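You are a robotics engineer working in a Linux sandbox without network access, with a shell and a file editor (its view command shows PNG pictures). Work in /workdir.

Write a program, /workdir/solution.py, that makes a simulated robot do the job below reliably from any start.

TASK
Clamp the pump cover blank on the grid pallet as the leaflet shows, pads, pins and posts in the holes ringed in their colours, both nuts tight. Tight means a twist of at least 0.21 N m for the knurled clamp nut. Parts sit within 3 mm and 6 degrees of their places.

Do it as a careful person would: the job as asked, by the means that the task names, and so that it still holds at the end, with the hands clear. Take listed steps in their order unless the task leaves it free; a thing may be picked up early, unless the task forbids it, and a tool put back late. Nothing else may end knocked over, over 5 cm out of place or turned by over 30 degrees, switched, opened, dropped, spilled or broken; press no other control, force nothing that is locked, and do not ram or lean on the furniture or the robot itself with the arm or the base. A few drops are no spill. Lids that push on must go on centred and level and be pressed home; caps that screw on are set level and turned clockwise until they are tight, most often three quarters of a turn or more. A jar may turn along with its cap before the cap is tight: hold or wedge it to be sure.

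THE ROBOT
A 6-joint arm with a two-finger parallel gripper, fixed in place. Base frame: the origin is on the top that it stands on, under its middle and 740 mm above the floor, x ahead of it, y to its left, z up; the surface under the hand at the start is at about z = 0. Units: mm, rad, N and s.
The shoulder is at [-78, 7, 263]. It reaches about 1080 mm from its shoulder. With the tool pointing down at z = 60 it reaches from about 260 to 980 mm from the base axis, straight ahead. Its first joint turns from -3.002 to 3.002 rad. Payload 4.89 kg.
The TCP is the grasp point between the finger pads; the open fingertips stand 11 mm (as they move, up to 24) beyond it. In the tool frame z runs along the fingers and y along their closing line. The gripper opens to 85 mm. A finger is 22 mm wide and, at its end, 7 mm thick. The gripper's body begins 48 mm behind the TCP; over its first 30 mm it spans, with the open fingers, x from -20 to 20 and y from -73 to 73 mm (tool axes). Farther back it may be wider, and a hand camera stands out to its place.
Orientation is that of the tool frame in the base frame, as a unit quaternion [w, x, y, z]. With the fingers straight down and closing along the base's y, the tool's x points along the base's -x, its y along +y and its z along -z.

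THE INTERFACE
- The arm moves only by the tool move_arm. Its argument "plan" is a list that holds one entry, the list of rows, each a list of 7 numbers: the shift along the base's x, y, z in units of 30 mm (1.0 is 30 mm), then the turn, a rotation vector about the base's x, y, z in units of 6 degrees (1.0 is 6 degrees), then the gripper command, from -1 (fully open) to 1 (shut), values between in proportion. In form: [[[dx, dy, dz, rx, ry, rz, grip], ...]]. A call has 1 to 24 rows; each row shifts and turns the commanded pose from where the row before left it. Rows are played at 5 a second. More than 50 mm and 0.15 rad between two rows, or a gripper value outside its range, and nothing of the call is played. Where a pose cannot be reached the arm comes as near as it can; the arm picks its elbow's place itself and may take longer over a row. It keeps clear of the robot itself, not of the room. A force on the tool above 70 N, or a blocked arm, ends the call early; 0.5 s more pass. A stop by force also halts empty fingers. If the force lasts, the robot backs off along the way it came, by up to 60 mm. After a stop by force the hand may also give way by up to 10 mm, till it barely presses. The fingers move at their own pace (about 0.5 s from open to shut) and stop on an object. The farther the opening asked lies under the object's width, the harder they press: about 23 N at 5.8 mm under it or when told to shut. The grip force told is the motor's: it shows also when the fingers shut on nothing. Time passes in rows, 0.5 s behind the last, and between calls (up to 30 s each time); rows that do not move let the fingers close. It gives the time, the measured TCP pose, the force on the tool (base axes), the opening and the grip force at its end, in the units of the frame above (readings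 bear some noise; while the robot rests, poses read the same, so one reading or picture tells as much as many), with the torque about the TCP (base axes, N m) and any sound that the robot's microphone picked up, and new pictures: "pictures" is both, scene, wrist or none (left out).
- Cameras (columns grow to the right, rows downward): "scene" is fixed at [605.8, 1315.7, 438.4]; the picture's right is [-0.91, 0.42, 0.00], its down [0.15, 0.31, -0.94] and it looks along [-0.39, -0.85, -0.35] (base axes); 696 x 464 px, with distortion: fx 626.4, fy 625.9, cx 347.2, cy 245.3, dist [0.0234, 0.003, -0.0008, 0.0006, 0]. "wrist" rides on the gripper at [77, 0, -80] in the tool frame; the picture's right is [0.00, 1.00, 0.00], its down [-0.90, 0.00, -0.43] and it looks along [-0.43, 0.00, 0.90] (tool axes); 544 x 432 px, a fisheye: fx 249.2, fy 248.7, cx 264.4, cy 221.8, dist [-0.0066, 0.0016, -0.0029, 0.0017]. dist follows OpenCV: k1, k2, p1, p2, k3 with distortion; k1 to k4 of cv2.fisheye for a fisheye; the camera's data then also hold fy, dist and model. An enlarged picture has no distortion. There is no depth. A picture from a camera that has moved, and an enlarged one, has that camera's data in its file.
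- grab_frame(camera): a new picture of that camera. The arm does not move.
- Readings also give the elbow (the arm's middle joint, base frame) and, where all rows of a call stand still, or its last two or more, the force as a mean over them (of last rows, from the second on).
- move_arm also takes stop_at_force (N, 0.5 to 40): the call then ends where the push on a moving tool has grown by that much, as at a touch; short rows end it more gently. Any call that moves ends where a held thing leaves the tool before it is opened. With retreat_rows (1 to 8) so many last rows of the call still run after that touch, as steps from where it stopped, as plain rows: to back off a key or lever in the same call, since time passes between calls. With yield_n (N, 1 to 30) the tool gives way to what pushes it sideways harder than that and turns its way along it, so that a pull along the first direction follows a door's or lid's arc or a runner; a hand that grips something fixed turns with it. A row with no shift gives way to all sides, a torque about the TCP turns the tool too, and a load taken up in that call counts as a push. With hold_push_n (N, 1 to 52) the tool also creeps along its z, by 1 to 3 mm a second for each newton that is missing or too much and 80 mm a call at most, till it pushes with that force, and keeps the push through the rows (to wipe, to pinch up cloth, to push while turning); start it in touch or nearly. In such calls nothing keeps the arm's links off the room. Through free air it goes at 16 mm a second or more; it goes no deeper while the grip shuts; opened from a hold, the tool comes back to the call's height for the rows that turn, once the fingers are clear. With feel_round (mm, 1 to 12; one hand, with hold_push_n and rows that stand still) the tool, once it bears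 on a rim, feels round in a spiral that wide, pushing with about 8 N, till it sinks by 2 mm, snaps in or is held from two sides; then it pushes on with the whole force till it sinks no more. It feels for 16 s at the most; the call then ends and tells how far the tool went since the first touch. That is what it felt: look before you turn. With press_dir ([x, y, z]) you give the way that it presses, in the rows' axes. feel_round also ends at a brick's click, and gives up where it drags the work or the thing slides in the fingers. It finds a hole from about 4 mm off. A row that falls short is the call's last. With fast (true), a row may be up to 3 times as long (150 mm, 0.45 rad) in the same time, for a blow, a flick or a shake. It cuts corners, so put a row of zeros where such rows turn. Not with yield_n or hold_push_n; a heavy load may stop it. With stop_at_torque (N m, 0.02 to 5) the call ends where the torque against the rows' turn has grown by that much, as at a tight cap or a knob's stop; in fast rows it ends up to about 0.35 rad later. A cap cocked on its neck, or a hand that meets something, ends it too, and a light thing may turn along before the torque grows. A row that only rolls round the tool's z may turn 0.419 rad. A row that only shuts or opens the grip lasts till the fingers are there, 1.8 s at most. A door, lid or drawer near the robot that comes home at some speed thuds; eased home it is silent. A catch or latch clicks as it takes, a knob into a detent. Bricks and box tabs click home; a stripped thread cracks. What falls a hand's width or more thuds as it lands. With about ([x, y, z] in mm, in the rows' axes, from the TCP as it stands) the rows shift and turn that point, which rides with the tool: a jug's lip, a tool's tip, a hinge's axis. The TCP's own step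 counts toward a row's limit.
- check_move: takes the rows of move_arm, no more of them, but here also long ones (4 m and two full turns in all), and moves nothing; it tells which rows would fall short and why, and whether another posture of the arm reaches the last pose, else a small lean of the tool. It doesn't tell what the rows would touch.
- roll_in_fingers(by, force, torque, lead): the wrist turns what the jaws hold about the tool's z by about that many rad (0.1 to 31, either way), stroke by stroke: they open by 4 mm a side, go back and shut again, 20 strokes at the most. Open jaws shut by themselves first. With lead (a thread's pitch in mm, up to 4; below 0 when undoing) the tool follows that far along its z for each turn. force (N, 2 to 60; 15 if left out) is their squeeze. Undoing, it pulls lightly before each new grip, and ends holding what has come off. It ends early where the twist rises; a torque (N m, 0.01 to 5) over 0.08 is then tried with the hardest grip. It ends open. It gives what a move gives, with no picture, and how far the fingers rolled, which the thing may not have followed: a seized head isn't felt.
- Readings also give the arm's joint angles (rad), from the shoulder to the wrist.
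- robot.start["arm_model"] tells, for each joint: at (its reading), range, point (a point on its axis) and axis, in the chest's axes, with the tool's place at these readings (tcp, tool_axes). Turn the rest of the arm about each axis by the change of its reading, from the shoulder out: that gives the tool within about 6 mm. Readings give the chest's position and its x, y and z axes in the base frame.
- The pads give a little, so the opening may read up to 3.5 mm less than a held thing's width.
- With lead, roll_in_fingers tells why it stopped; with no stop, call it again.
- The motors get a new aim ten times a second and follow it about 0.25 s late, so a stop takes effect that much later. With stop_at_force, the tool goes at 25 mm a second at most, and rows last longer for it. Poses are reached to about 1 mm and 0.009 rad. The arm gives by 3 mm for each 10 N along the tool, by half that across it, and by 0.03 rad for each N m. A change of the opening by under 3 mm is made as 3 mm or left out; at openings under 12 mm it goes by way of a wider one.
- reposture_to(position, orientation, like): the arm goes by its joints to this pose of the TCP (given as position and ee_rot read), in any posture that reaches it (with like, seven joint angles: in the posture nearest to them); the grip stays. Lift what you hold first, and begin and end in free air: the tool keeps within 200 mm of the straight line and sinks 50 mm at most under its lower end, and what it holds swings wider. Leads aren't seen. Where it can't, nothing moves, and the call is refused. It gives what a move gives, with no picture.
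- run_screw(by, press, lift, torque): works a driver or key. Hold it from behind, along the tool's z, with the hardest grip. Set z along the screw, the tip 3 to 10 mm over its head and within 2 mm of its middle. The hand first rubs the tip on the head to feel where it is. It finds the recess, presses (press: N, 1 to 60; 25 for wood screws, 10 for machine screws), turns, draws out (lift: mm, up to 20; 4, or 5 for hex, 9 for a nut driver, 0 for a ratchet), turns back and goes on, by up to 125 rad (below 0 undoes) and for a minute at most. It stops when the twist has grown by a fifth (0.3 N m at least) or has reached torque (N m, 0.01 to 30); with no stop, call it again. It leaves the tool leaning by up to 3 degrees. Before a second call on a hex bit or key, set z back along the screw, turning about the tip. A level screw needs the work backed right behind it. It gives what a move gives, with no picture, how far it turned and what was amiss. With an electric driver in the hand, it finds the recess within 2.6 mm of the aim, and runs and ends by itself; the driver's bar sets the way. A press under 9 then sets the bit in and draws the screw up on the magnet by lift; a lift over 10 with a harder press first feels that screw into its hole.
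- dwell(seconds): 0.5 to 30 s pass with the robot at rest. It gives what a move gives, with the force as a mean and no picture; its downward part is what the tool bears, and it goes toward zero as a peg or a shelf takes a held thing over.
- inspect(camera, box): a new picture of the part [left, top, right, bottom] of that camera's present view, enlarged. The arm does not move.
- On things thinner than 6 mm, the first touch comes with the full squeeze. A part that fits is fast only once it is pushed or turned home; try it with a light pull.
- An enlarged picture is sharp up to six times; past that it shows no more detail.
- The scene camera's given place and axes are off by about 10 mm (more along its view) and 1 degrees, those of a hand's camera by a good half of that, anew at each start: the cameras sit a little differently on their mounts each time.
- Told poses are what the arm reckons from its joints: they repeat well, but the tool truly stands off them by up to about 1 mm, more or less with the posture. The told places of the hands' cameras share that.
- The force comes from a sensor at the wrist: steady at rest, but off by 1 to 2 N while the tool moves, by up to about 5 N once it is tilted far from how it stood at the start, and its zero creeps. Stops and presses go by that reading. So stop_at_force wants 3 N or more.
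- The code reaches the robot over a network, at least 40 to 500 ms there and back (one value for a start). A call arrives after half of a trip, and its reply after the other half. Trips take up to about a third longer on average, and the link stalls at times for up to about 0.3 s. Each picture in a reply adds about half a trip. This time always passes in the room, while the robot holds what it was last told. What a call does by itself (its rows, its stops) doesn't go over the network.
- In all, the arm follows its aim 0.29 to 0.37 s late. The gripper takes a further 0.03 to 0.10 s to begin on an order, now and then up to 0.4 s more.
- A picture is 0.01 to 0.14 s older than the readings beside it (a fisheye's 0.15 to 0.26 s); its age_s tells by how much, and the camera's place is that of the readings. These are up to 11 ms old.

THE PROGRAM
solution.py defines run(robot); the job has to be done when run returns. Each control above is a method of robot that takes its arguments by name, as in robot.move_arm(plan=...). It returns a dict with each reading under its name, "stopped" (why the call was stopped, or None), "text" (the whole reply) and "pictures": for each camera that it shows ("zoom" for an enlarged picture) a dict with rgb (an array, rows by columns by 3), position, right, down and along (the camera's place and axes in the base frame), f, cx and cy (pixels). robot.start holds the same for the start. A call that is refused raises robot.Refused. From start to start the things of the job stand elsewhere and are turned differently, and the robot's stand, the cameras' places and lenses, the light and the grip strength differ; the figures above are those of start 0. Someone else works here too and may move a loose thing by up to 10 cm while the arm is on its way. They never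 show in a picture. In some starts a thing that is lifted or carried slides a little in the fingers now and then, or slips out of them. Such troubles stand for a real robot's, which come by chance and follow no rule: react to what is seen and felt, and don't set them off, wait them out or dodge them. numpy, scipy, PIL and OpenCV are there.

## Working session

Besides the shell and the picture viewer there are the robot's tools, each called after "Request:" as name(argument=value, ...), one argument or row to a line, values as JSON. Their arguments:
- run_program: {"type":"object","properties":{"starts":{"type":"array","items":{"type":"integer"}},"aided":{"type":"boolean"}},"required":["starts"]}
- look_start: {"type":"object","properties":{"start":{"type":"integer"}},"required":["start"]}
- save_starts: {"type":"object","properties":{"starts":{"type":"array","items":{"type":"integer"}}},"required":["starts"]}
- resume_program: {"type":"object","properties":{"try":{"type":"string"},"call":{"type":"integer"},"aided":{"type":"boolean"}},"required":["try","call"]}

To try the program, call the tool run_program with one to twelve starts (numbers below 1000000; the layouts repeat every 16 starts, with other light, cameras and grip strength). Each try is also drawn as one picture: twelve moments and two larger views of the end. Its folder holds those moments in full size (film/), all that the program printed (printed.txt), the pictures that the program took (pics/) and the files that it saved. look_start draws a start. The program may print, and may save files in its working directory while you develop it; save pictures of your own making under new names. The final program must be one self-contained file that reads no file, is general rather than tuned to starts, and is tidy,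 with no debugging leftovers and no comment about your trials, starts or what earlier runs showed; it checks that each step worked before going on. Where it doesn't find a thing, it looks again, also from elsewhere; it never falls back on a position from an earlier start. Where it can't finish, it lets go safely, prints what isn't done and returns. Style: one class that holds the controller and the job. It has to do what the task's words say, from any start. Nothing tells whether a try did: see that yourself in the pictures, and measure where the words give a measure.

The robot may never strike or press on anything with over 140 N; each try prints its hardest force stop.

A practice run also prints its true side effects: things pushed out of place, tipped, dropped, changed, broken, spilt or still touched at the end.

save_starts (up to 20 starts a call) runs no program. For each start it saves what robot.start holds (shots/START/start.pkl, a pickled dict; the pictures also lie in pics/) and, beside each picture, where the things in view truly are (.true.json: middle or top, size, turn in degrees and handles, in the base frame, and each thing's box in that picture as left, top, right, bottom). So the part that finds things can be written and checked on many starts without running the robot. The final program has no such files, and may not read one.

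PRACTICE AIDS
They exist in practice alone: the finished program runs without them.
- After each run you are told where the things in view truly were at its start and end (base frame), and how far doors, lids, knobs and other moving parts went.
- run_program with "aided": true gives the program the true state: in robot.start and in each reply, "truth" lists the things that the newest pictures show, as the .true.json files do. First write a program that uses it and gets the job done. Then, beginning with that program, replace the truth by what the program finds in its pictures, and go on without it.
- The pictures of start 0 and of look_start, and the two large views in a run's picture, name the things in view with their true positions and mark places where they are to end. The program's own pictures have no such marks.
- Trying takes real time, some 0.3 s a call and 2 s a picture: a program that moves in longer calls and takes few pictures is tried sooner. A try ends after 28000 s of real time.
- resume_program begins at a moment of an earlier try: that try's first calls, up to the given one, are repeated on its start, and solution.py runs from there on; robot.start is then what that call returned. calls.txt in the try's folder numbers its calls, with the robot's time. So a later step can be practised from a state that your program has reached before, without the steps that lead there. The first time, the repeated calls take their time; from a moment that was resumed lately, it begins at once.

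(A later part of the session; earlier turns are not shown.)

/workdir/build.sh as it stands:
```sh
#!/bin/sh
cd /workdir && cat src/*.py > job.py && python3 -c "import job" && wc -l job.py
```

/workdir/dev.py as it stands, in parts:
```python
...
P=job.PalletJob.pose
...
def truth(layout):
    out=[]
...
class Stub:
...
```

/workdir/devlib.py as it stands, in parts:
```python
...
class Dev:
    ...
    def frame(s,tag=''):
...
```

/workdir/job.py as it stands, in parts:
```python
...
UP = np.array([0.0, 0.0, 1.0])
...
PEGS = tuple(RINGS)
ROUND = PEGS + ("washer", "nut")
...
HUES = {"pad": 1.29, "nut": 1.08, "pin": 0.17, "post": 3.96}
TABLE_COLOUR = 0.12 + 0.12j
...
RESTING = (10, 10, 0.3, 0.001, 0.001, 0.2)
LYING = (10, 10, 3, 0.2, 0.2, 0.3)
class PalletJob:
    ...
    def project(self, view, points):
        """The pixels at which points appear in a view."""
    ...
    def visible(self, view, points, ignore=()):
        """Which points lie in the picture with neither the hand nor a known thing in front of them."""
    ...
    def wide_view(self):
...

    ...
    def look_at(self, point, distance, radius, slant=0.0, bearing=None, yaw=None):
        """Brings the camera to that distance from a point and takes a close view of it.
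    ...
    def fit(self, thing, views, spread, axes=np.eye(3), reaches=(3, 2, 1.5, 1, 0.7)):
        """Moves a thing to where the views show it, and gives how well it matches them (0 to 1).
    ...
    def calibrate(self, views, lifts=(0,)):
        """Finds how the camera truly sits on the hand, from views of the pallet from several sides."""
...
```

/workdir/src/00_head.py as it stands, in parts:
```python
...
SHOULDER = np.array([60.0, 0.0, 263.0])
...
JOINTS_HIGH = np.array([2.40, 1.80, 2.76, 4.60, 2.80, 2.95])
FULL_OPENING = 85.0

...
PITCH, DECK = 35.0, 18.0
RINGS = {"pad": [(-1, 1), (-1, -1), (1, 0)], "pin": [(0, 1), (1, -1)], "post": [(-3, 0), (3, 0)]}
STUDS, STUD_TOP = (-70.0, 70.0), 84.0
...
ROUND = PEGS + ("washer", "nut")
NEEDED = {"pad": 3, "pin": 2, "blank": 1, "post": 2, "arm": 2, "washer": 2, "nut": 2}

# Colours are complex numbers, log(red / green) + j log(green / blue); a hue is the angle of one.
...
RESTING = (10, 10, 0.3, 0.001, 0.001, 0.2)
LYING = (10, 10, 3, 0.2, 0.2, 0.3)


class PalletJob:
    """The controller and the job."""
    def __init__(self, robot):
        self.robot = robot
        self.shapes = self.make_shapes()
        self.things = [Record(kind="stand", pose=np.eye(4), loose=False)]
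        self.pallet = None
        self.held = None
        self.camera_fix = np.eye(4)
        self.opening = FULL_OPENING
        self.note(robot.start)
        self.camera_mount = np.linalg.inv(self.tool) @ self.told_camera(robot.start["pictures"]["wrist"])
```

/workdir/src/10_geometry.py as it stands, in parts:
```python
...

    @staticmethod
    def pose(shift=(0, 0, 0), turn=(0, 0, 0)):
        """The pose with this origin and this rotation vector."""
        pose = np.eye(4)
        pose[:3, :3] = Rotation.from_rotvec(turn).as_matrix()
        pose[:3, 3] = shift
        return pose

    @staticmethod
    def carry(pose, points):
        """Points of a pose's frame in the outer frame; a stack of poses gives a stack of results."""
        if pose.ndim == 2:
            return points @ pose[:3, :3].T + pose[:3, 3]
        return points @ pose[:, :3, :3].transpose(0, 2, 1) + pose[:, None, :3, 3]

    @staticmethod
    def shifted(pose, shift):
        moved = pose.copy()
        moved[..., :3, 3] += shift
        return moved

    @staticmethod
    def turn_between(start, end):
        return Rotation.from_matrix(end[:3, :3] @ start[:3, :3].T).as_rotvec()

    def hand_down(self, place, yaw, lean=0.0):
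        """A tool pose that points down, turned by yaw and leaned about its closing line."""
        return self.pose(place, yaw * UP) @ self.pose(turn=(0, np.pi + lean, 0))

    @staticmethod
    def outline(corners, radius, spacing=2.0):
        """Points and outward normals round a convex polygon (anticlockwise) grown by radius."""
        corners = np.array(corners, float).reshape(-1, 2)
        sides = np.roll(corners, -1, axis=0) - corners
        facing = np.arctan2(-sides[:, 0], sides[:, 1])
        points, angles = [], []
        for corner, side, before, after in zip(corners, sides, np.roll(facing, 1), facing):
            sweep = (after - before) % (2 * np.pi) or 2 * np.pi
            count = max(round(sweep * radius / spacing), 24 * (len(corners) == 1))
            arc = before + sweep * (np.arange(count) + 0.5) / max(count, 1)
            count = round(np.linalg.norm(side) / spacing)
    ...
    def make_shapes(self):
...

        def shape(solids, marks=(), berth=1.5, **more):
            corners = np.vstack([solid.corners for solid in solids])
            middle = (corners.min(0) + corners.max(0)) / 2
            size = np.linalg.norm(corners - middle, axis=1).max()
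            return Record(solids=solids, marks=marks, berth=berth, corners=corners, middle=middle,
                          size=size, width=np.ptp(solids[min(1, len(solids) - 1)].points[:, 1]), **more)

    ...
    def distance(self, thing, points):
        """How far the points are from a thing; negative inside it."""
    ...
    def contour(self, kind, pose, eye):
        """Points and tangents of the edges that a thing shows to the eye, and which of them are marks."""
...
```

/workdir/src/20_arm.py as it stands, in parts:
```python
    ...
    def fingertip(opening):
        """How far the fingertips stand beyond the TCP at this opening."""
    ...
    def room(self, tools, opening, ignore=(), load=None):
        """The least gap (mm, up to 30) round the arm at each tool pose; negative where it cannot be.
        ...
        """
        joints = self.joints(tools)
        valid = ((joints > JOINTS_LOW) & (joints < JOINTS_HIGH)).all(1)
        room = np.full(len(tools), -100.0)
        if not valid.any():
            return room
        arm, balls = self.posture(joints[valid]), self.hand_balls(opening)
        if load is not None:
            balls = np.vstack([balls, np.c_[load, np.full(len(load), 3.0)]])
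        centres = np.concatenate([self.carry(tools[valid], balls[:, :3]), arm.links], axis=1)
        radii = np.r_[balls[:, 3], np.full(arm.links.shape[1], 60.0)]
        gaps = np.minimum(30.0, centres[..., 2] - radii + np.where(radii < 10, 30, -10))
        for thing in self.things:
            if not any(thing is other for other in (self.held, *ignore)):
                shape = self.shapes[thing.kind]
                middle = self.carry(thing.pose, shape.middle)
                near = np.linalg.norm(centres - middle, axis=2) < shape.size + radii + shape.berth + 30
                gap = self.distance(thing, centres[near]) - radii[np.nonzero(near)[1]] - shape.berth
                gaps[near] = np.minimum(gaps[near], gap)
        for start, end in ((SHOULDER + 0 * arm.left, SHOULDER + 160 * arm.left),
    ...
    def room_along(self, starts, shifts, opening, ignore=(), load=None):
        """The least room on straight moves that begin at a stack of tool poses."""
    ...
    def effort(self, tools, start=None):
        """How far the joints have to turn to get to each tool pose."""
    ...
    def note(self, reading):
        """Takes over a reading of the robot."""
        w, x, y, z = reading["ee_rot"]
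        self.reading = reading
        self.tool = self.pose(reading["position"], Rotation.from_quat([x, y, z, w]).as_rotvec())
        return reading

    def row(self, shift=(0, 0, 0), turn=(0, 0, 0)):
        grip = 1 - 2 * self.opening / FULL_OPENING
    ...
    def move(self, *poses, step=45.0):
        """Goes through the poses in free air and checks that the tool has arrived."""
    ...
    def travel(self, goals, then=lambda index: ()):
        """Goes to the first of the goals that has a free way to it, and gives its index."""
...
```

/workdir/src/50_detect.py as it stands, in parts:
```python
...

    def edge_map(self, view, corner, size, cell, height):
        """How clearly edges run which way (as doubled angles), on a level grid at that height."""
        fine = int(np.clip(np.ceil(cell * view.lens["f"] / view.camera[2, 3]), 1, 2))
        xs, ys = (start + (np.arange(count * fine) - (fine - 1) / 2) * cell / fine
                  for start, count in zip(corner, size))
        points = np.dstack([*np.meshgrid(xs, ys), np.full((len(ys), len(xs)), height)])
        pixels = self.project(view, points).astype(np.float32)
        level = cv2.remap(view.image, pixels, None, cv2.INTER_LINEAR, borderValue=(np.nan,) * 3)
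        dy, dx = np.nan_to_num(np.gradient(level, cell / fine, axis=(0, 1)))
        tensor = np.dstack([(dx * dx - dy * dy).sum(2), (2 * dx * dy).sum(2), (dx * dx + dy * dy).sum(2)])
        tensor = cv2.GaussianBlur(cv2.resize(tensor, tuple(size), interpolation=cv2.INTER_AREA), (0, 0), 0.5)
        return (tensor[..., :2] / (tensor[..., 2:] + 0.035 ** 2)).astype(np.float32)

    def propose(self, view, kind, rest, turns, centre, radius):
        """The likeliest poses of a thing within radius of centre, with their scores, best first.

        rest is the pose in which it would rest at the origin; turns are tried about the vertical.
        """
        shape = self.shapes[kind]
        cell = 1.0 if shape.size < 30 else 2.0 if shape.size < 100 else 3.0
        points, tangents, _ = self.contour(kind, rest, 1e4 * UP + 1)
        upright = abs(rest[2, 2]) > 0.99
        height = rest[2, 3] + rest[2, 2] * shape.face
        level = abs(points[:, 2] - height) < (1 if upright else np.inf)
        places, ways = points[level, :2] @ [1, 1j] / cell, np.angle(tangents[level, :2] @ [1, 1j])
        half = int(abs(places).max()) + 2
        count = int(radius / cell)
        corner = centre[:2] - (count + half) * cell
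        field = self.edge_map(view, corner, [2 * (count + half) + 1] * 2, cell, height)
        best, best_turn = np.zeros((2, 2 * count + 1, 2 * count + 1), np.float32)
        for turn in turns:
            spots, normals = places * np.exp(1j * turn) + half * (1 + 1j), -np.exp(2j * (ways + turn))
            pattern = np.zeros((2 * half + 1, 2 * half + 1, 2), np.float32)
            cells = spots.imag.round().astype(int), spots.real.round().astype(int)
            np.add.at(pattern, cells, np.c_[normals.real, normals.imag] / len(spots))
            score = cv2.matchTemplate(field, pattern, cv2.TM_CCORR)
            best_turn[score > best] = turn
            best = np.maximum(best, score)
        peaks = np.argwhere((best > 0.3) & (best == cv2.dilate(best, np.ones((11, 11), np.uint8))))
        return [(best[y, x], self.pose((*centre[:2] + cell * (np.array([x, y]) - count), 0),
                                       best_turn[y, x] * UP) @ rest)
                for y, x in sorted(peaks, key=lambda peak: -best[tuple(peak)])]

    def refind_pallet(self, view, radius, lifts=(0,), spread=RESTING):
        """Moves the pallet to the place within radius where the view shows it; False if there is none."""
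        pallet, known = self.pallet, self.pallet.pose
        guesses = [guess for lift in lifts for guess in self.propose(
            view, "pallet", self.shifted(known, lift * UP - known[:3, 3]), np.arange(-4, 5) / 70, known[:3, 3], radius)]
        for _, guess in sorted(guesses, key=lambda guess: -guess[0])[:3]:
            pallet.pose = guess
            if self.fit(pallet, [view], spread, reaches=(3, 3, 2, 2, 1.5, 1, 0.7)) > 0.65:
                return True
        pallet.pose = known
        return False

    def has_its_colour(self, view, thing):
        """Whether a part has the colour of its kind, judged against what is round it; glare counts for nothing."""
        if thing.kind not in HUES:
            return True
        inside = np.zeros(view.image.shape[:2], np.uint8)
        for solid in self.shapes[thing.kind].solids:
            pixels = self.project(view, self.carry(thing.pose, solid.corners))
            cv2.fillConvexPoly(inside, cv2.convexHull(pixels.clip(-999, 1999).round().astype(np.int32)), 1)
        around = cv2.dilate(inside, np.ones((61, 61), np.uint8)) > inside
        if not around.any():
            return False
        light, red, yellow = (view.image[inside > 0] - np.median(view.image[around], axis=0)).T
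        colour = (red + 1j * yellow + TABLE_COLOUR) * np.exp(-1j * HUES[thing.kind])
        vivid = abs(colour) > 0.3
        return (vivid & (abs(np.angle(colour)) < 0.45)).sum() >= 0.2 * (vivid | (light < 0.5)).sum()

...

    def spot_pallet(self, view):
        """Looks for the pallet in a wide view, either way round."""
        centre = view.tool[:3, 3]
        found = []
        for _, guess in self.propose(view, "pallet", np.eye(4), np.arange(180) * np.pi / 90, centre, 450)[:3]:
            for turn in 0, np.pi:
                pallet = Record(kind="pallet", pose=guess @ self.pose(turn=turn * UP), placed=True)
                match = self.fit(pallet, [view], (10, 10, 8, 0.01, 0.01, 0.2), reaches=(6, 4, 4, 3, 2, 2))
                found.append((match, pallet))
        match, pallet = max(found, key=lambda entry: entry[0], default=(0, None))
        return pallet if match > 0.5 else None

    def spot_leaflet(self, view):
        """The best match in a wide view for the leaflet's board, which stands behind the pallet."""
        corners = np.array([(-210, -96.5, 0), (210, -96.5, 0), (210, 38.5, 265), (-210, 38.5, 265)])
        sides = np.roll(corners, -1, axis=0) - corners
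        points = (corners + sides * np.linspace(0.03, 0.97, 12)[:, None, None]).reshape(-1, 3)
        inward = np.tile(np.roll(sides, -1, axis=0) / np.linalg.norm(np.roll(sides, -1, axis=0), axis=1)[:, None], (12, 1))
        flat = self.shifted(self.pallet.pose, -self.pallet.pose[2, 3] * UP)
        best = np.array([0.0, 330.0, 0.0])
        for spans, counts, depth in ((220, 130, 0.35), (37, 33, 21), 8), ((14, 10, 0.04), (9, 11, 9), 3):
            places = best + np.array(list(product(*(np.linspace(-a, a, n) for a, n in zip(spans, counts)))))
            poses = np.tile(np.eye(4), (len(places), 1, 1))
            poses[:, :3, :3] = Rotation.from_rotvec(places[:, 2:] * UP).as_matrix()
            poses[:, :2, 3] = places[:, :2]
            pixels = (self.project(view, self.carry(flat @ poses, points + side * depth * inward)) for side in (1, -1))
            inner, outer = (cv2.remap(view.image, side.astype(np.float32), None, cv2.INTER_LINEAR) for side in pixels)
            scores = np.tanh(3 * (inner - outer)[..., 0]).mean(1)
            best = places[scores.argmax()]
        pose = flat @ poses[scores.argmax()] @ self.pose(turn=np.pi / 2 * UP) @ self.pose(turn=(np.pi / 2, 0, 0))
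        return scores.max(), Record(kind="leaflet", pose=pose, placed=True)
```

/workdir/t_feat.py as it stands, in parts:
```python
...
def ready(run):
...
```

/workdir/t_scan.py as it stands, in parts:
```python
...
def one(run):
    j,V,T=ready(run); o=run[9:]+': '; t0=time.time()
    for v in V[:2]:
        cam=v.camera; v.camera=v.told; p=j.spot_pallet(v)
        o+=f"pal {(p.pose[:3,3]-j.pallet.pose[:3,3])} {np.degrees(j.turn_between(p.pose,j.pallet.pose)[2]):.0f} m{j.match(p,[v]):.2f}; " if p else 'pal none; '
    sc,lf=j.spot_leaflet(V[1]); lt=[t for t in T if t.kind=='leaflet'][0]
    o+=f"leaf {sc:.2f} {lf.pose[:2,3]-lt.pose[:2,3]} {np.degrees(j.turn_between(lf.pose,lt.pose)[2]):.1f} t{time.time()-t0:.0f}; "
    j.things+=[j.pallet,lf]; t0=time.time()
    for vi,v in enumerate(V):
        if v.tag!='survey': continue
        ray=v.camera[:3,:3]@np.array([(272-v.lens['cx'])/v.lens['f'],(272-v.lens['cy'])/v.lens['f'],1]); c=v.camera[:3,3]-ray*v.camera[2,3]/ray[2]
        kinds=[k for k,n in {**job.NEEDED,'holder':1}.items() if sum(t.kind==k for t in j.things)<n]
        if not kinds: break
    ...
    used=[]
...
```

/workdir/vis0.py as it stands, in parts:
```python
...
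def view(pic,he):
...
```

View /workdir/t.png

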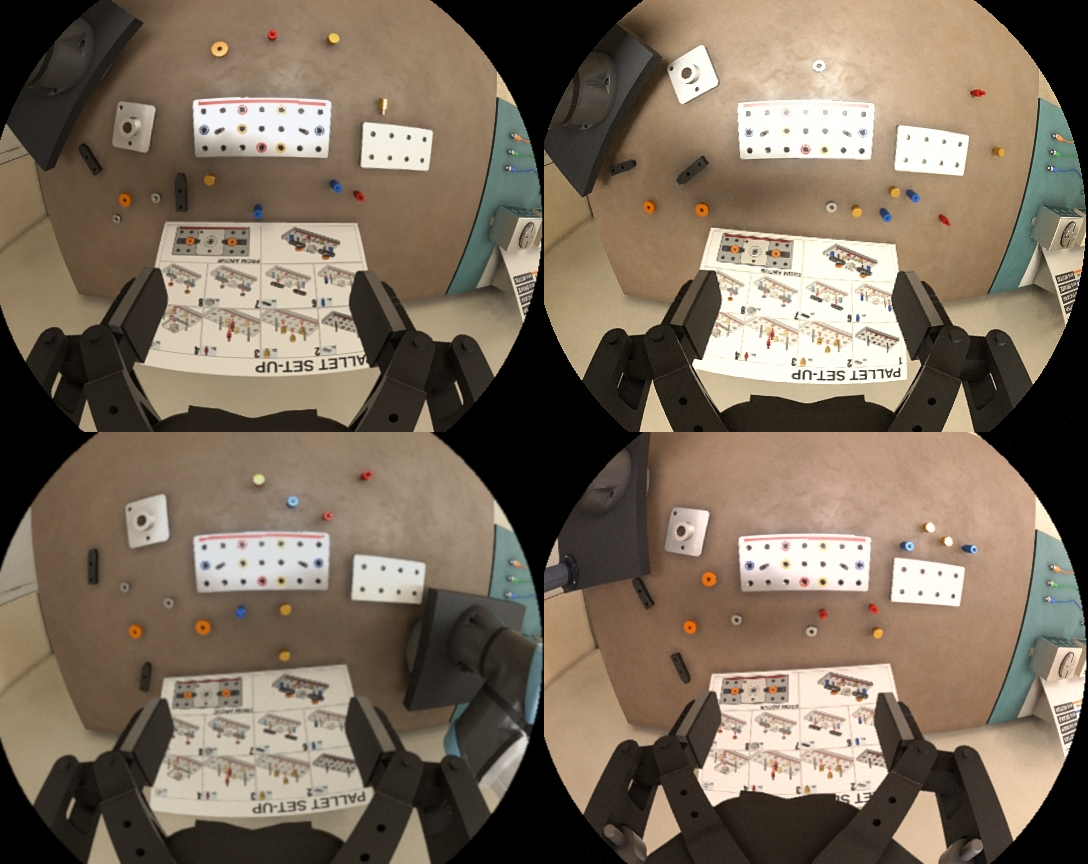

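```bash
cd /workdir; python3 - <<'E'
s=open('src/50_detect.py').read()
a=s.index("    def edge_map"); b=s.index("    def propose")
s=s[:a]+'''    def from_above(self, view, centre, count, cell, height):
        """A view redrawn on a level grid at that height, count by count cells round centre."""
        xs, ys = (middle + (np.arange(count) - (count - 1) / 2) * cell for middle in centre[:2])
        points = np.dstack([*np.meshgrid(xs, ys), np.full((count, count), height)])
        pixels = self.project(view, points).astype(np.float32)
        return cv2.remap(view.image, pixels, None, cv2.INTER_LINEAR, borderValue=(np.nan,) * 3)

    def edge_map(self, view, centre, count, cell, height):
        """How clearly edges run which way (as doubled angles), on such a grid."""
        fine = 2 if cell * view.lens["f"] > 1.5 * view.camera[2, 3] else 1
        level = self.from_above(view, centre, count * fine, cell / fine, height)
        dy, dx = np.nan_to_num(np.gradient(level, cell / fine, axis=(0, 1)))
        tensor = np.dstack([(dx * dx - dy * dy).sum(2), (2 * dx * dy).sum(2), (dx * dx + dy * dy).sum(2)])
        tensor = cv2.GaussianBlur(cv2.resize(tensor, (count, count), interpolation=cv2.INTER_AREA), (0, 0), 0.5)
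        return (tensor[..., :2] / (tensor[..., 2:] + 0.035 ** 2)).astype(np.float32)

    def propose(self, view, kind, centre, radius, lift=0.0, turns=None):
        """The likeliest poses of an upright thing within radius of centre, with their scores, best first."""
        shape = self.shapes[kind]
        cell = 1.0 if shape.size < 30 else 2.0 if shape.size < 100 else 3.0
        if turns is None:
            turns = [0] if kind in ROUND else np.linspace(0, 2 * np.pi, int(1.4 * shape.size), endpoint=False)
        points, tangents, _ = self.contour(kind, np.eye(4), 1e4 * UP + 1)
        level = abs(points[:, 2] - shape.face) < 0.5
        places, ways = points[level, :2] @ [1, 1j] / cell, np.angle(tangents[level, :2] @ [1, 1j])
        half, count = int(abs(places).max()) + 2, int(radius / cell)
        field = self.edge_map(view, centre, 2 * (count + half) + 1, cell, lift + shape.face)
        best, best_turn = np.zeros((2, 2 * count + 1, 2 * count + 1), np.float32)
        for turn in turns:
            spots, normals = places * np.exp(1j * turn) + half * (1 + 1j), -np.exp(2j * (ways + turn))
            pattern = np.zeros((2 * half + 1, 2 * half + 1, 2), np.float32)
            cells = spots.imag.round().astype(int), spots.real.round().astype(int)
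            np.add.at(pattern, cells, np.c_[normals.real, normals.imag] / len(spots))
            score = cv2.matchTemplate(field, pattern, cv2.TM_CCORR)
            best_turn[score > best] = turn
            best = np.maximum(best, score)
        peaks = np.argwhere((best > 0.3) & (best == cv2.dilate(best, np.ones((11, 11), np.uint8))))
        return [(best[y, x], self.pose((*centre[:2] + cell * (np.array([x, y]) - count), lift), best_turn[y, x] * UP))
                for y, x in sorted(peaks, key=lambda peak: -best[tuple(peak)])]

'''+s[s.index("    def refind_pallet"):]
s=s.replace('''        guesses = [guess for lift in lifts for guess in self.propose(
            view, "pallet", self.shifted(known, lift * UP - known[:3, 3]), np.arange(-4, 5) / 70, known[:3, 3], radius)]
''','''        turns = np.arctan2(known[1, 0], known[0, 0]) + np.arange(-4, 5) / 70
        guesses = [guess for lift in lifts for guess in self.propose(view, "pallet", known[:3, 3], radius, lift, turns)]
''')
a=s.index("    def has_its_colour"); b=s.index("    def spot_pallet")
s=s[:a]+'''    @staticmethod
    def coloured(kind, tints):
        """Which tints (taken against the table's) have the hue of this kind of part."""
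        colour = (tints[..., 1] + 1j * tints[..., 2] + TABLE_COLOUR) * np.exp(-1j * HUES[kind])
        return (abs(colour) > 0.3) & (abs(np.angle(colour)) < 0.45)

    def has_its_colour(self, view, thing):
        """Whether a part has the colour of its kind; what glare has bleached counts for nothing."""
        if thing.kind not in HUES:
            return True
        inside = np.zeros(view.image.shape[:2], np.uint8)
        for solid in self.shapes[thing.kind].solids:
            pixels = self.project(view, self.carry(thing.pose, solid.corners))
            cv2.fillConvexPoly(inside, cv2.convexHull(pixels.clip(-999, 1999).round().astype(np.int32)), 1)
        around = cv2.dilate(inside, np.ones((61, 61), np.uint8)) > inside
        if not around.any():
            return False
        tints = view.image[inside > 0] - np.median(view.image[around], axis=0)
        own = self.coloured(thing.kind, tints)
        return own.sum() >= 0.2 * (own | (tints[:, 0] < 0.5)).sum()

    def middle(self, thing):
        return self.carry(thing.pose, self.shapes[thing.kind].middle)

    def add(self, thing):
        """Takes a thing into the list unless it would be inside a known one."""
        core = self.carry(thing.pose, self.shapes[thing.kind].middle * [[1, 1, 0.4], [1, 1, 1], [1, 1, 1.6]])
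        if not any(min(self.distance(other, core).min(), self.distance(thing, self.middle(other)[None])[0]) < 2
                   for other in self.things):
            self.things.append(thing)

    def scan(self, view, kinds, centre, radius, lift=0.0):
        """Adds the things of these kinds that a view shows within radius of centre, resting at that height."""
        found = []
        for kind in kinds:
            guesses = [(score, Record(kind=kind, pose=pose, placed=False))
                       for score, pose in self.propose(view, kind, centre, radius, lift) if score > 0.5]
            middles = np.reshape([self.middle(thing) for _, thing in guesses], (-1, 3))
            for (score, thing), shown in zip(guesses, self.visible(view, middles)):
                if shown and self.has_its_colour(view, thing):
                    match = self.fit(thing, [view], RESTING, reaches=(2.5, 2, 1.2, 0.8))
                    if match > 0.55 and score + match > 1.25:
                        found.append((match + score / 2 + (self.shapes[kind].size > 30), thing))
        for _, thing in sorted(found, key=lambda entry: -entry[0]):
            self.add(thing)
        for kind in [kind for kind in kinds if kind in PEGS]:
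            for middle in self.patches(view, kind, centre, radius, lift + 10):
                peg = Record(kind=kind, pose=np.eye(4), placed=False)
                if self.fit_any_way(peg, middle, [view], LYING) > 0.6 and self.has_its_colour(view, peg):
                    self.add(peg)

    def patches(self, view, kind, centre, radius, height):
        """The middles of patches in a peg's colour and size that no known thing accounts for."""
        level = self.from_above(view, centre, 2 * radius + 1, 1.0, height)
        mask = self.coloured(kind, level - np.median(view.image[::8, ::8], axis=(0, 1))).astype(np.uint8)
        for operation, size in (cv2.MORPH_CLOSE, 5), (cv2.MORPH_OPEN, 9):
            mask = cv2.morphologyEx(mask, operation, cv2.getStructuringElement(cv2.MORPH_ELLIPSE, (size, size)))
        _, _, sizes, middles = cv2.connectedComponentsWithStats(mask)
        middles = middles[(sizes[:, cv2.CC_STAT_AREA] > 120) & (sizes[:, cv2.CC_STAT_AREA] < 1500)]
        middles = np.c_[middles - radius + centre[:2], np.full(len(middles), height)]
        return middles[self.visible(view, middles)]

    def fit_any_way(self, peg, middle, views, spread):
        """Fits a peg that may stand, lie or lean with its middle near a point; gives the best match."""
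        sideways = [(np.pi / 2, turn) for turn in np.arange(12) * np.pi / 6]
        found = []
        for tilt, turn in sideways + [(0, 0), (np.pi, 0)]:
            peg.pose = self.pose(middle, turn * UP) @ self.pose(turn=(0, tilt, 0))
            peg.pose = peg.pose @ self.pose(-1.1 * self.shapes[peg.kind].middle)
            found.append((self.fit(peg, views, spread, reaches=(6, 4, 3, 2, 1.5, 1)), peg.pose))
        peg.pose = max(found, key=lambda entry: entry[0])[1]
        return self.fit(peg, views, spread)

'''+s[b:]
s=s.replace('''self.propose(view, "pallet", np.eye(4), np.arange(180) * np.pi / 90, centre, 450)[:3]''','''self.propose(view, "pallet", centre, 450)[:3]''').replace("(10, 10, 8, 0.01, 0.01, 0.2)","(10, 10, 8, 1e-4, 1e-4, 0.2)")
open('src/50_detect.py','w').write(s)
E
./build.sh; sed -i 's/for v in V\[:2\]:/for v in V[:0]:/; s/j.things+=\[j.pallet,lf\]/j.things+=[j.pallet,lt]/' t_scan.py;  time python3 t_scan.py
```

```text
755 job.py
10: leaf 0.48 [2.1 0.5] -0.3 t0; views 3 t5 
13: leaf 0.53 [4.6 0.3] 0.2 t0; views 6 t5 
100: leaf 0.33 [-3.9 -0.8] 0.4 t0; views 5 t7 
101: leaf 0.57 [-1.6  0.6] -0.0 t0; views 6 t10 
102: leaf 0.53 [-1.4  1.5] 1.2 t0; views 5 t8 
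103: leaf 0.42 [-0.9 -0.4] -0.4 t0; views -1 t0 MISS pad [737.0, -157.0, 16.0] MISS pad [600.0, -361.0, 16.0] MISS pad [693.0, -135.0, 16.0] MISS pin [486.0, -323.0, 24.0] MISS pin [587.0, -310.0, 24.0] MISS post [795.0, -163.0, 26.0] MISS post [645.0, -179.0, 26.0] MISS blank [210.0, -141.0, 17.0] MISS arm [76.0, -262.0, 8.0] MISS washer [464.0, -365.0, 5.0] MISS arm [146.0, -458.0, 8.0] MISS washer [307.0, -338.0, 5.0] MISS nut [256.0, -247.0, 7.0] MISS nut [195.0, -350.0, 7.0] MISS holder [710.0, -250.0, 9.0] 
104: leaf 0.40 [-3.6 -1. ] 1.1 t0; views 6 t6 MISS pad [565.0, 332.0, 10.0] 
105: leaf 0.45 [-1.6 -2.4] 1.0 t0; views 4 t6 
107: leaf 0.43 [-5.3  1.2] 0.0 t0; views 5 t6 MISS post [286.0, -226.0, 26.0] FALSE post [ 277.9 -226.2   11.3] -1.0 
108: leaf 0.47 [-3.5 -0.6] 0.6 t0; views 6 t6 MISS pad [710.0, -367.0, 16.0] lying post 71 [ 552.2 -227.8    8.9] [-9.9  0.1  1.5] MISS nut [228.0, -380.0, 7.0] FALSE pad [ 230.9 -377.5    8.6] 0.9 
96: leaf 0.37 [0.9 4.6] 0.6 t0; views 4 t6 
97: leaf 0.41 [-4.6 -0.9] -0.5 t0; views 7 t8 
98: leaf 0.56 [-2.4 -0.5] -0.0 t0; views 5 t6 lying post 90 [ 758.4 -269.6    6.6] [ 0.3  0.1 10. ] 
99: leaf 0.44 [3.2 0.9] -0.7 t0; views 8 t6 MISS pad [766.0, -128.0, 16.0] 
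real	0m46.668s
user	1m29.922s
sys	0m1.657s
```

```bash
cd /workdir; cat > t4.py <<'E'
from t_feat import *
ims=[]
for run,k,c in (('013_start104','pad',[565,332,10.]),('013_start99','pad',[766,-128,16.]),('013_start98','post',[757,-273,9.]),('013_start108','post',[549,-228,13.]),('013_start107','post',[286,-226,26.])):
    j,V,T=ready(run); j.things+=[t for t in T if t.kind in('pallet','leaflet','holder')]; c=np.array(c); n=0
    for v in V[2:]:
        q=j.project(v,c).astype(int)
        if q.min()>40 and q.max()<504 and n<3 and v.tag=='survey':
            n+=1; ims.append(v.lens['rgb'][q[1]-40:q[1]+40,q[0]-40:q[0]+40,::-1])
            g=j.propose(v,k,c,20)[:1]; o=''
            if g: th=Record(kind=k,pose=g[0][1]); o=(g[0][0],j.has_its_colour(v,th),j.fit(th,[v],job.RESTING,reaches=(2.5,2,1.2,.8)))
            print(run,o,j.patches(v,k,c,200,10).round().tolist())
cv2.imwrite('t.png',cv2.resize(np.hstack(ims),None,fx=2,fy=2,interpolation=cv2.INTER_CUBIC))
E
python3 t4.py
```

```text
013_start104 (np.float32(0.5552423), np.True_, 0.5920386223216919) [[398.0, 338.0, 10.0]]
013_start99 (np.float32(0.97468984), np.False_, 0.9665178235213918) []
013_start98  [[757.0, -274.0, 10.0]]
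013_start98 (np.float32(0.42244262), np.True_, 0.33608973457109875) [[756.0, -273.0, 10.0], [810.0, -76.0, 10.0]]
013_start98  [[758.0, -271.0, 10.0]]
013_start108 (np.float32(0.38637975), np.False_, 0.21003988485454353) [[678.0, -390.0, 10.0], [550.0, -228.0, 10.0]]
013_start108 (np.float32(0.33341655), np.True_, 0.2747898481071316) [[546.0, -229.0, 10.0]]
013_start108  [[665.0, -376.0, 10.0], [546.0, -226.0, 10.0]]
013_start107 (np.float32(0.9321493), np.True_, 0.7557330087823892) [[295.0, -226.0, 10.0]]
```

View /workdir/t.png

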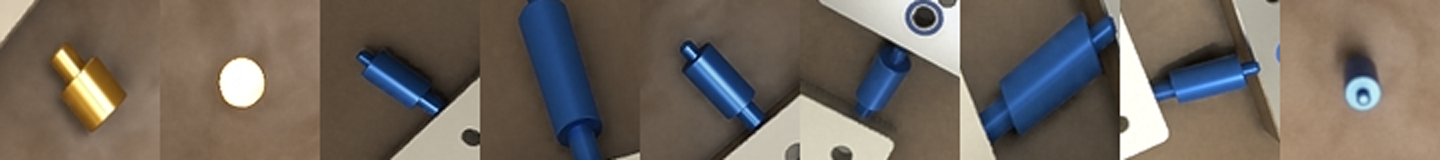

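```bash
cd /workdir; python3 - <<'E'
s=open('src/50_detect.py').read()
s=s.replace("return (abs(colour) > 0.3) & (abs(np.angle(colour)) < 0.45)","return (abs(colour) > 0.3) & (abs(np.angle(colour)) < 0.6)")
s=s.replace('''        if not around.any():
            return False
        tints = view.image[inside > 0] - np.median(view.image[around], axis=0)
''','''        if not around.any():
            return False
        tints = view.image[cv2.erode(inside, None) > 0] - np.median(view.image[around], axis=0)
''').replace("return own.sum() >= 0.2 * (own | (tints[:, 0] < 0.5)).sum()","return own.sum() + 0.03 * len(own) >= 0.25 * (own | (tints[:, 0] < 0.5)).sum()")
a=s.index("        for kind in [kind for kind in kinds if kind in PEGS]:"); b=s.index("    def patches")
s=s[:a]+"\n"+s[b:]
s=s.replace("(cv2.MORPH_CLOSE, 5)","(cv2.MORPH_CLOSE, 7)")
a=s.index("    def fit_any_way"); b=s.index("    def spot_pallet")
s=s[:a]+'''    def examine(self, kind, point):
        """Looks closely, from three sides, for a peg that stands, lies or leans near a point, and adds it."""
        views = [self.look_at(point, 220, 50)]
        for bearing in self.bearing(point) + np.array([2.2, -2.2]):
            views.append(self.look_at(point, 220, 50, slant=0.4, bearing=bearing))
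        peg, found = Record(kind=kind, placed=False, views=views), []
        ways = [(np.pi / 2, turn) for turn in np.arange(12) * np.pi / 6] + [(0, 0), (np.pi, 0)]
        for (tilt, turn), middle in product(ways, self.patches(views[0], kind, point, 45, point[2])):
            peg.pose = self.pose(middle, turn * UP) @ self.pose(turn=(0, tilt, 0))
            peg.pose = peg.pose @ self.pose(-1.1 * self.shapes[kind].middle)
            match = self.fit(peg, views, FREE, reaches=(7, 5, 4, 3, 2, 1))
            found.append((match, peg.pose))
        for _, peg.pose in sorted(found, key=lambda entry: -entry[0])[:1]:
            if self.fit(peg, views, FREE) > 0.5:
                self.add(peg)

'''+s[b:]
s=s.replace('''    def spot_leaflet''','''    def spot_leaflet''')
s+='''    @staticmethod
    def bearing(point):
        """The direction in which a point lies from the shoulder."""
        return np.arctan2(point[1] - SHOULDER[1], point[0] - SHOULDER[0])

    def find_pallet(self):
        """Looks over the table from high up, further and further round, till the pallet shows."""
        self.move(self.shifted(self.tool, max(0.0, 340 - self.tool[2, 3]) * UP))
        ahead = self.bearing(self.tool[:3, 3])
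        for swing in 0, 0.5, -0.5, 1, -1, 1.6, -1.6, 2.2, -2.2:
            bearing = np.clip(ahead + swing, -1.4, 1.8)
            self.travel([self.hand_down(SHOULDER + (450 * np.cos(bearing), 450 * np.sin(bearing), 120), bearing)])
            self.pallet = self.spot_pallet(self.wide_view())
            if self.pallet:
                self.things.append(self.pallet)
                return
        raise RuntimeError("the pallet is not to be seen")

    def find_leaflet(self):
        """Finds the leaflet, so that the arm can keep off it."""
        sightings = []
        for along, turn in (0, 0), (60, 0.4), (-60, -0.4):
            above = [self.pallet.pose @ self.hand_down((along, back, 470), turn + spin - np.pi / 2)
                     for back in (150, 100) for spin in (0, 0.3, -0.3)]
            self.travel(above)
            sightings.append(self.spot_leaflet(self.wide_view()))
            if sightings[-1][0] > 0.55:
                break
        score, leaflet = max(sightings, key=lambda entry: entry[0])
        if score > 0.3:
            self.things.append(leaflet)

    def measure_pallet(self):
        """Views the pallet from all round, which fixes both its place and the camera's."""
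        deck = self.carry(self.pallet.pose, DECK * UP)
        bearing = self.bearing(deck)
        views = [self.look_at(deck, distance, 135, slant, bearing + aside, bearing + turn)
                 for distance, slant, aside, turn in ((330, 0, 0, -2.4), (210, 0, 0, -0.8), (250, 0.4, 1.2, 0),
                                                      (330, 0, 0, 0.8), (210, 0, 0, 2.4), (250, 0.4, -1.2, 2))]
        self.calibrate(views, lifts=range(-20, 21, 4))
        self.calibrate(views)

    def table_spots(self):
        """Spots round the pallet at which a part can lie."""
        grid = np.array(list(product(range(-520, 561, 40), range(-280, 361, 40), [8.0])))
        spots = self.carry(self.pallet.pose, grid)
        reach = np.linalg.norm((spots - SHOULDER)[:, :2], axis=1)
        usable = (reach > 120) & (reach < 930)
        for thing in self.things:
            if thing.kind in ("stand", "leaflet"):
                usable &= (self.distance(thing, spots) > 10) & (self.distance(thing, spots + (0, 0, 70)) > -30)
        return spots[usable]

    def missing(self, wanted):
        """The kinds of which fewer things are known than there must be."""
        return [kind for kind in wanted if sum(thing.kind == kind for thing in self.things) < THINGS[kind]]

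    def search(self, wanted, centre):
        """Searches the table, outward from centre, till all things of the wanted kinds are known.

        A first round looks straight down, a second one at a slant.
        """
        spots = self.table_spots()
        for slant in 0, 0.4:
            unseen, suspects = spots, []
            while self.missing(wanted) and len(unseen) > 3:
                urgency = np.exp(-np.linalg.norm(unseen - centre, axis=1) / 250)
                target = spots[((np.linalg.norm(spots[:, None] - unseen, axis=2) < 150) @ urgency).argmax()]
                seen = np.linalg.norm(unseen - target, axis=1) < 150
                try:
                    view = self.look_at(target, 400, 200, slant)
                except RuntimeError as trouble:
                    print(f"Cannot look at {target[:2].round()}: {trouble}.")
                else:
                    seen |= np.all([self.visible(view, unseen + way) for way in 35 * np.r_[np.eye(3), -np.eye(3)][[0, 1, 3, 4]]], axis=0)
                    self.scan(view, self.missing(wanted), target, 240)
                    suspects.append((view, target))
                unseen = unseen[~seen]
            for (view, target), kind in product(suspects, PEGS):
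                for point in self.patches(view, kind, target, 240, 10.0):
                    if kind in self.missing(wanted) and self.visible(view, point[None])[0]:
                        self.examine(kind, point)

'''
open('src/50_detect.py','w').write(s)
s=open('src/00_head.py').read()
s=s.replace("LYING = (10, 10, 3, 0.2, 0.2, 0.3)\n","FREE = (10, 10, 10, 0.3, 0.3, 0.3)\n")
s=s.replace('''NEEDED = {"pad": 3, "pin": 2, "blank": 1, "post": 2, "arm": 2, "washer": 2, "nut": 2}
''','''THINGS = {"pad": 3, "pin": 2, "blank": 1, "post": 2, "arm": 2, "washer": 2, "nut": 2, "holder": 1}

# The parts in the leaflet's order. width: where the fingers take it; tips: how high over its foot they
# end; seat: the height of its foot when it is home; entry: how far it goes in on the way there.
PARTS = {
    "pad": Record(width=20, tips=15.5, seat=6, entry=12),
    "pin": Record(width=16, tips=15.5, seat=6, entry=12),
    "blank": Record(width=40, tips=16, seat=38, entry=16),
    "post": Record(width=18, tips=23, seat=6, entry=12),
    "arm": Record(width=22, tips=3, seat=50, entry=34),
    "washer": Record(width=22, tips=2.3, seat=66, entry=18),
    "nut": Record(width=30, tips=3, seat=76, entry=8),
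}
NUT_TORQUE, THREAD_LEAD = 0.3, 1.25
''')
s=s.replace('pose=np.eye(4), loose=False)','pose=np.eye(4), placed=True)')
open('src/00_head.py','w').write(s)
s=open('src/10_geometry.py').read()
s=s.replace("size=size, width=np.ptp(solids[min(1, len(solids) - 1)].points[:, 1]), **more)","size=size, **more)")
s=s.replace("berth=1.5","berth=1.0")
open('src/10_geometry.py','w').write(s)
s=open('src/20_arm.py').read()
s=s.replace("gaps = np.minimum(30.0, centres[..., 2] - radii + np.where(radii < 10, 30, -10))","gaps = np.minimum(30.0, (centres[..., 2] - radii - np.where(radii < 5, 1, 4)) * np.where(radii < 5, 4, 1))")
s=s.replace("balls = np.vstack([balls, np.c_[load, np.full(len(load), 3.0)]])","balls = np.vstack([balls, np.c_[load, np.full(len(load), 2.0)]])")
s=s.replace('''        return reading

    def row''','''        if self.held:
            self.held.pose = self.tool @ self.held.grip
        return reading

    def row''')
open('src/20_arm.py','w').write(s)
E
cat > src/60_handle.py <<'E'
    # ------------------------------------------------------------------ choosing grips

    def grips(self, kind):
        """The ways to take a part: tool poses in its frame, by turn about its axis and by style."""
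        part = PARTS[kind]
        styles = [(0.0, part.width, 0.0, 0.0)]
        if kind == "arm":
            styles = [(0.0, 22, -11, 0), (0.0, 22, -26, 0.3), (0.0, 22, 12, 0.3), (np.pi / 2, 80, 0, 3)]
        turns = np.arange(2) * np.pi if kind == "arm" else np.arange(24) * np.pi / 12
        leans = [0.0] + [side * lean for lean in (0.1, 0.2, 0.35, 0.5, 0.65, 0.8, 0.95) for side in (1, -1)]
        grips = []
        for (across, width, along, cost), lean in product(styles, leans):
            overhang = np.clip((2.5 if part.tips < 10 else 6) / (np.tan(abs(lean)) + 1e-6), 4, 11)
            for corner in [overhang] + [8.0, 11.0] * (kind in PEGS and abs(lean) > 0.6):
                fingers = self.pose((11 if lean > 0 else -11, 0, -self.fingertip(width)))
                tool = self.hand_down((corner if lean > 0 else -corner, 0, part.tips), 0, lean) @ fingers
                tools = np.array([self.pose((along, 0, 0), (turn + across) * UP) @ tool for turn in turns])
                grips.append(Record(tools=tools, width=width, opening=min(width + 12, FULL_OPENING),
                                    cost=cost + 0.6 * (lean < 0) + 0.1 * (corner - overhang)))
        return grips

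    def rate(self, tools, opening, ways, ignore=(), load=None):
        """What it costs to work at each tool pose and leave it by the given shifts; infinite if it cannot be."""
        free = self.room(tools, opening, ignore) > 0
        for shifts in ways:
            if free.any():
                free[free] = self.room_along(tools[free], np.broadcast_to(shifts, (len(tools), 3))[free, :], opening, ignore) > 0
        costs = np.full(len(tools), np.inf)
        if free.any():
            tools = tools[free]
            tilt = np.arccos((-tools[:, 2, 2]).clip(-1, 1))
            cramp = 10 - self.room(self.shifted(tools, 10 * UP), opening, ignore).clip(max=10)
            costs[free] = 3 * tilt + 3 * tilt ** 2 + 0.02 * cramp ** 2 + 0.05 * self.effort(tools)
        return costs

    def plan_picks(self, part, seat):
        """Ways to pick a part up, best first; those that cannot go on to its seat come last."""
        plans = []
        for grip in self.grips(part.kind):
            tools = part.pose @ grip.tools
            picking = self.rate(tools, grip.opening, [20 * UP, -BACK_OFF * tools[:, :3, 2]], [part])
            if np.isinf(picking).all():
                continue
            rise = (PARTS[part.kind].entry + 20) * UP
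            placing = self.rate(seat @ grip.tools, grip.opening - 4, [rise], [part])
            if part.kind in ROUND:
                placing[:] = placing.min()
            if part.kind == "nut" and grip.tools[0, 2, 2] > -0.999:
                placing[:] = np.inf
            detour = DETOUR + 3 * np.arccos(-grip.tools[0, 2, 2])
            plans += [Record(part=part, tool=grip.tools[i], width=grip.width, opening=grip.opening,
                             direct=placing[i] < detour, cost=grip.cost + picking[i] + min(placing[i], detour))
                      for i in np.argsort(picking + np.minimum(placing, detour))[:3] if picking[i] < np.inf]
        return sorted(plans, key=lambda plan: plan.cost)

E
sed -i 's/^FULL_OPENING = 85.0/FULL_OPENING = 85.0\nBACK_OFF = 70.0  # how far from a part the hand stops for a last look\nDETOUR = 3.0  # the cost of setting a part down to take it afresh/' src/00_head.py
cat > src/70_job.py <<'E'
    # ------------------------------------------------------------------ the job

    @staticmethod
    def seats():
        """The leaflet's steps: each part with its pose in the pallet's frame."""
        steps = []
        for kind, part in PARTS.items():
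            places = {"blank": [(0, 0, 0)], "arm": [(STUDS[0] - 6, 0, 0), (STUDS[1] + 6, 0, np.pi)]}.get(kind)
            if kind in PEGS:
                places = [(i * PITCH, j * PITCH, 0) for i, j in RINGS[kind]]
            for x, y, turn in places or [(x, 0, 0) for x in STUDS]:
                steps.append((kind, PalletJob.pose((x, y, part.seat), turn * UP)))
        return steps

E
./build.sh
cat > t_plan.py <<'E'
import os; os.environ['OMP_NUM_THREADS']=os.environ['OPENBLAS_NUM_THREADS']='1'
from dev import *
import sys, multiprocessing as mp
def world(n):
    j=job.PalletJob(Stub(n)); T=truth(n); j.things+=T; j.pallet=[t for t in T if t.kind=='pallet'][0]
    for t in T:
        t.placed=not t.loose
        if t.truth.get('tilt',0)>10:
            a={2:np.radians(-13+90+20),8:np.radians(135),12:np.pi}[n]; 
            t.pose=P(t.truth['centre'],a*UP)@P(turn=(0,np.radians(t.truth['tilt']),0))@P(-j.shapes[t.kind].middle)
    return j
def one(n):
    j=world(n); o=f'{n}: '; t0=time.time()
    for kind,seat in j.seats():
        seat=j.pallet.pose@seat
        plans=sorted(sum((j.plan_picks(t,seat) for t in j.things if t.kind==kind and not t.placed),[]),key=lambda p:p.cost)
        if not plans:
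            t=[t for t in j.things if t.kind==kind and not t.placed][0]; o+=f'NONE {kind} {t.pose[:2,3]} '
        else:
            p=plans[0]; t=p.part; lean=np.degrees(np.arccos(-p.tool[2,2]))
            if lean>1 or not p.direct: o+=f"{kind}{t.pose[:2,3].round()} {lean:.0f}{'' if p.direct else ' aside'}{' end' if p.width>60 else ''} c{p.cost:.1f} n{len(plans)}; "
        t.pose=seat; t.placed=True
    return o+f't{time.time()-t0:.0f}'
if __name__=='__main__':
    with mp.Pool(2) as p: print('\n'.join(p.map(one,[int(x) for x in sys.argv[1:]] or range(16))))
E
time python3 t_plan.py
```

```text
924 job.py
0: t16
1: blank[ 197. -204.] 11 c1.7 n31; arm[  74. -269.] 29 aside c8.9 n3; nut[347. -25.] 6 aside c3.8 n36; t13
2: blank[270. -90.] 20 c3.2 n27; post[ 760. -299.] 54 c10.3 n2; arm[ 166. -122.] 46 end c12.1 n2; t13
3: arm[ 108. -244.] 6 c2.1 n20; t14
4: blank[197. 128.] 29 c4.7 n21; arm[326. -23.] 20 c3.1 n33; NONE arm [ 174. -140.] nut[ 289. -169.] 6 aside c3.8 n36; t12
5: pin[  58. -480.] 6 c0.9 n58; post[ 301. -136.] 6 c0.9 n132; post[  36. -524.] 11 c1.6 n63; t14
6: pad[ 723. -363.] 6 c1.0 n66; blank[ 234. -136.] 20 c3.1 n27; arm[  93. -290.] 6 c1.1 n42; t14
7: blank[ 210. -141.] 20 c3.1 n27; arm[  76. -262.] 20 c3.4 n20; t14
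8: pad[577. 320.] 54 c8.9 n27; blank[247. -44.] 20 c3.2 n21; arm[ 196. -173.] 20 aside c5.7 n18; nut[279. 178.] 6 aside c3.8 n36; t12
9: blank[ 251. -115.] 20 c3.1 n27; post[403. 293.] 6 c1.0 n72; arm[ 171. -240.] 11 aside c5.2 n25; t13
10: blank[279. -96.] 11 c1.6 n32; arm[168. -70.] 46 end c12.0 n2; t13
11: blank[ 232. -124.] 20 c3.0 n27; arm[  81. -263.] 37 aside c8.3 n10; nut[ 133. -269.] 6 aside c4.5 n33; t12
12: blank[ 195. -220.] 11 c1.8 n33; post[ 573. -228.] 54 c7.4 n14; NONE arm [  75. -239.] t12
13: blank[ 196. -178.] 20 c3.1 n25; arm[ -52. -277.] 46 c11.1 n2; arm[  83. -263.] 54 end c16.0 n1; t12
14: blank[ 219. -192.] 11 c1.7 n33; arm[   7. -280.] 29 c5.1 n12; t13
15: blank[194. 115.] 29 c4.6 n19; arm[282. -32.] 20 c3.4 n21; nut[ 264. -196.] 6 aside c3.8 n36; t13/workdir/t_plan.py:20: RuntimeWarning: invalid value encountered in arccos
  p=plans[0]; t=p.part; lean=np.degrees(np.arccos(-p.tool[2,2]))
/workdir/t_plan.py:20: RuntimeWarning: invalid value encountered in arccos
  p=plans[0]; t=p.part; lean=np.degrees(np.arccos(-p.tool[2,2]))

real	1m50.386s
user	3m30.211s
sys	0m0.580s
```

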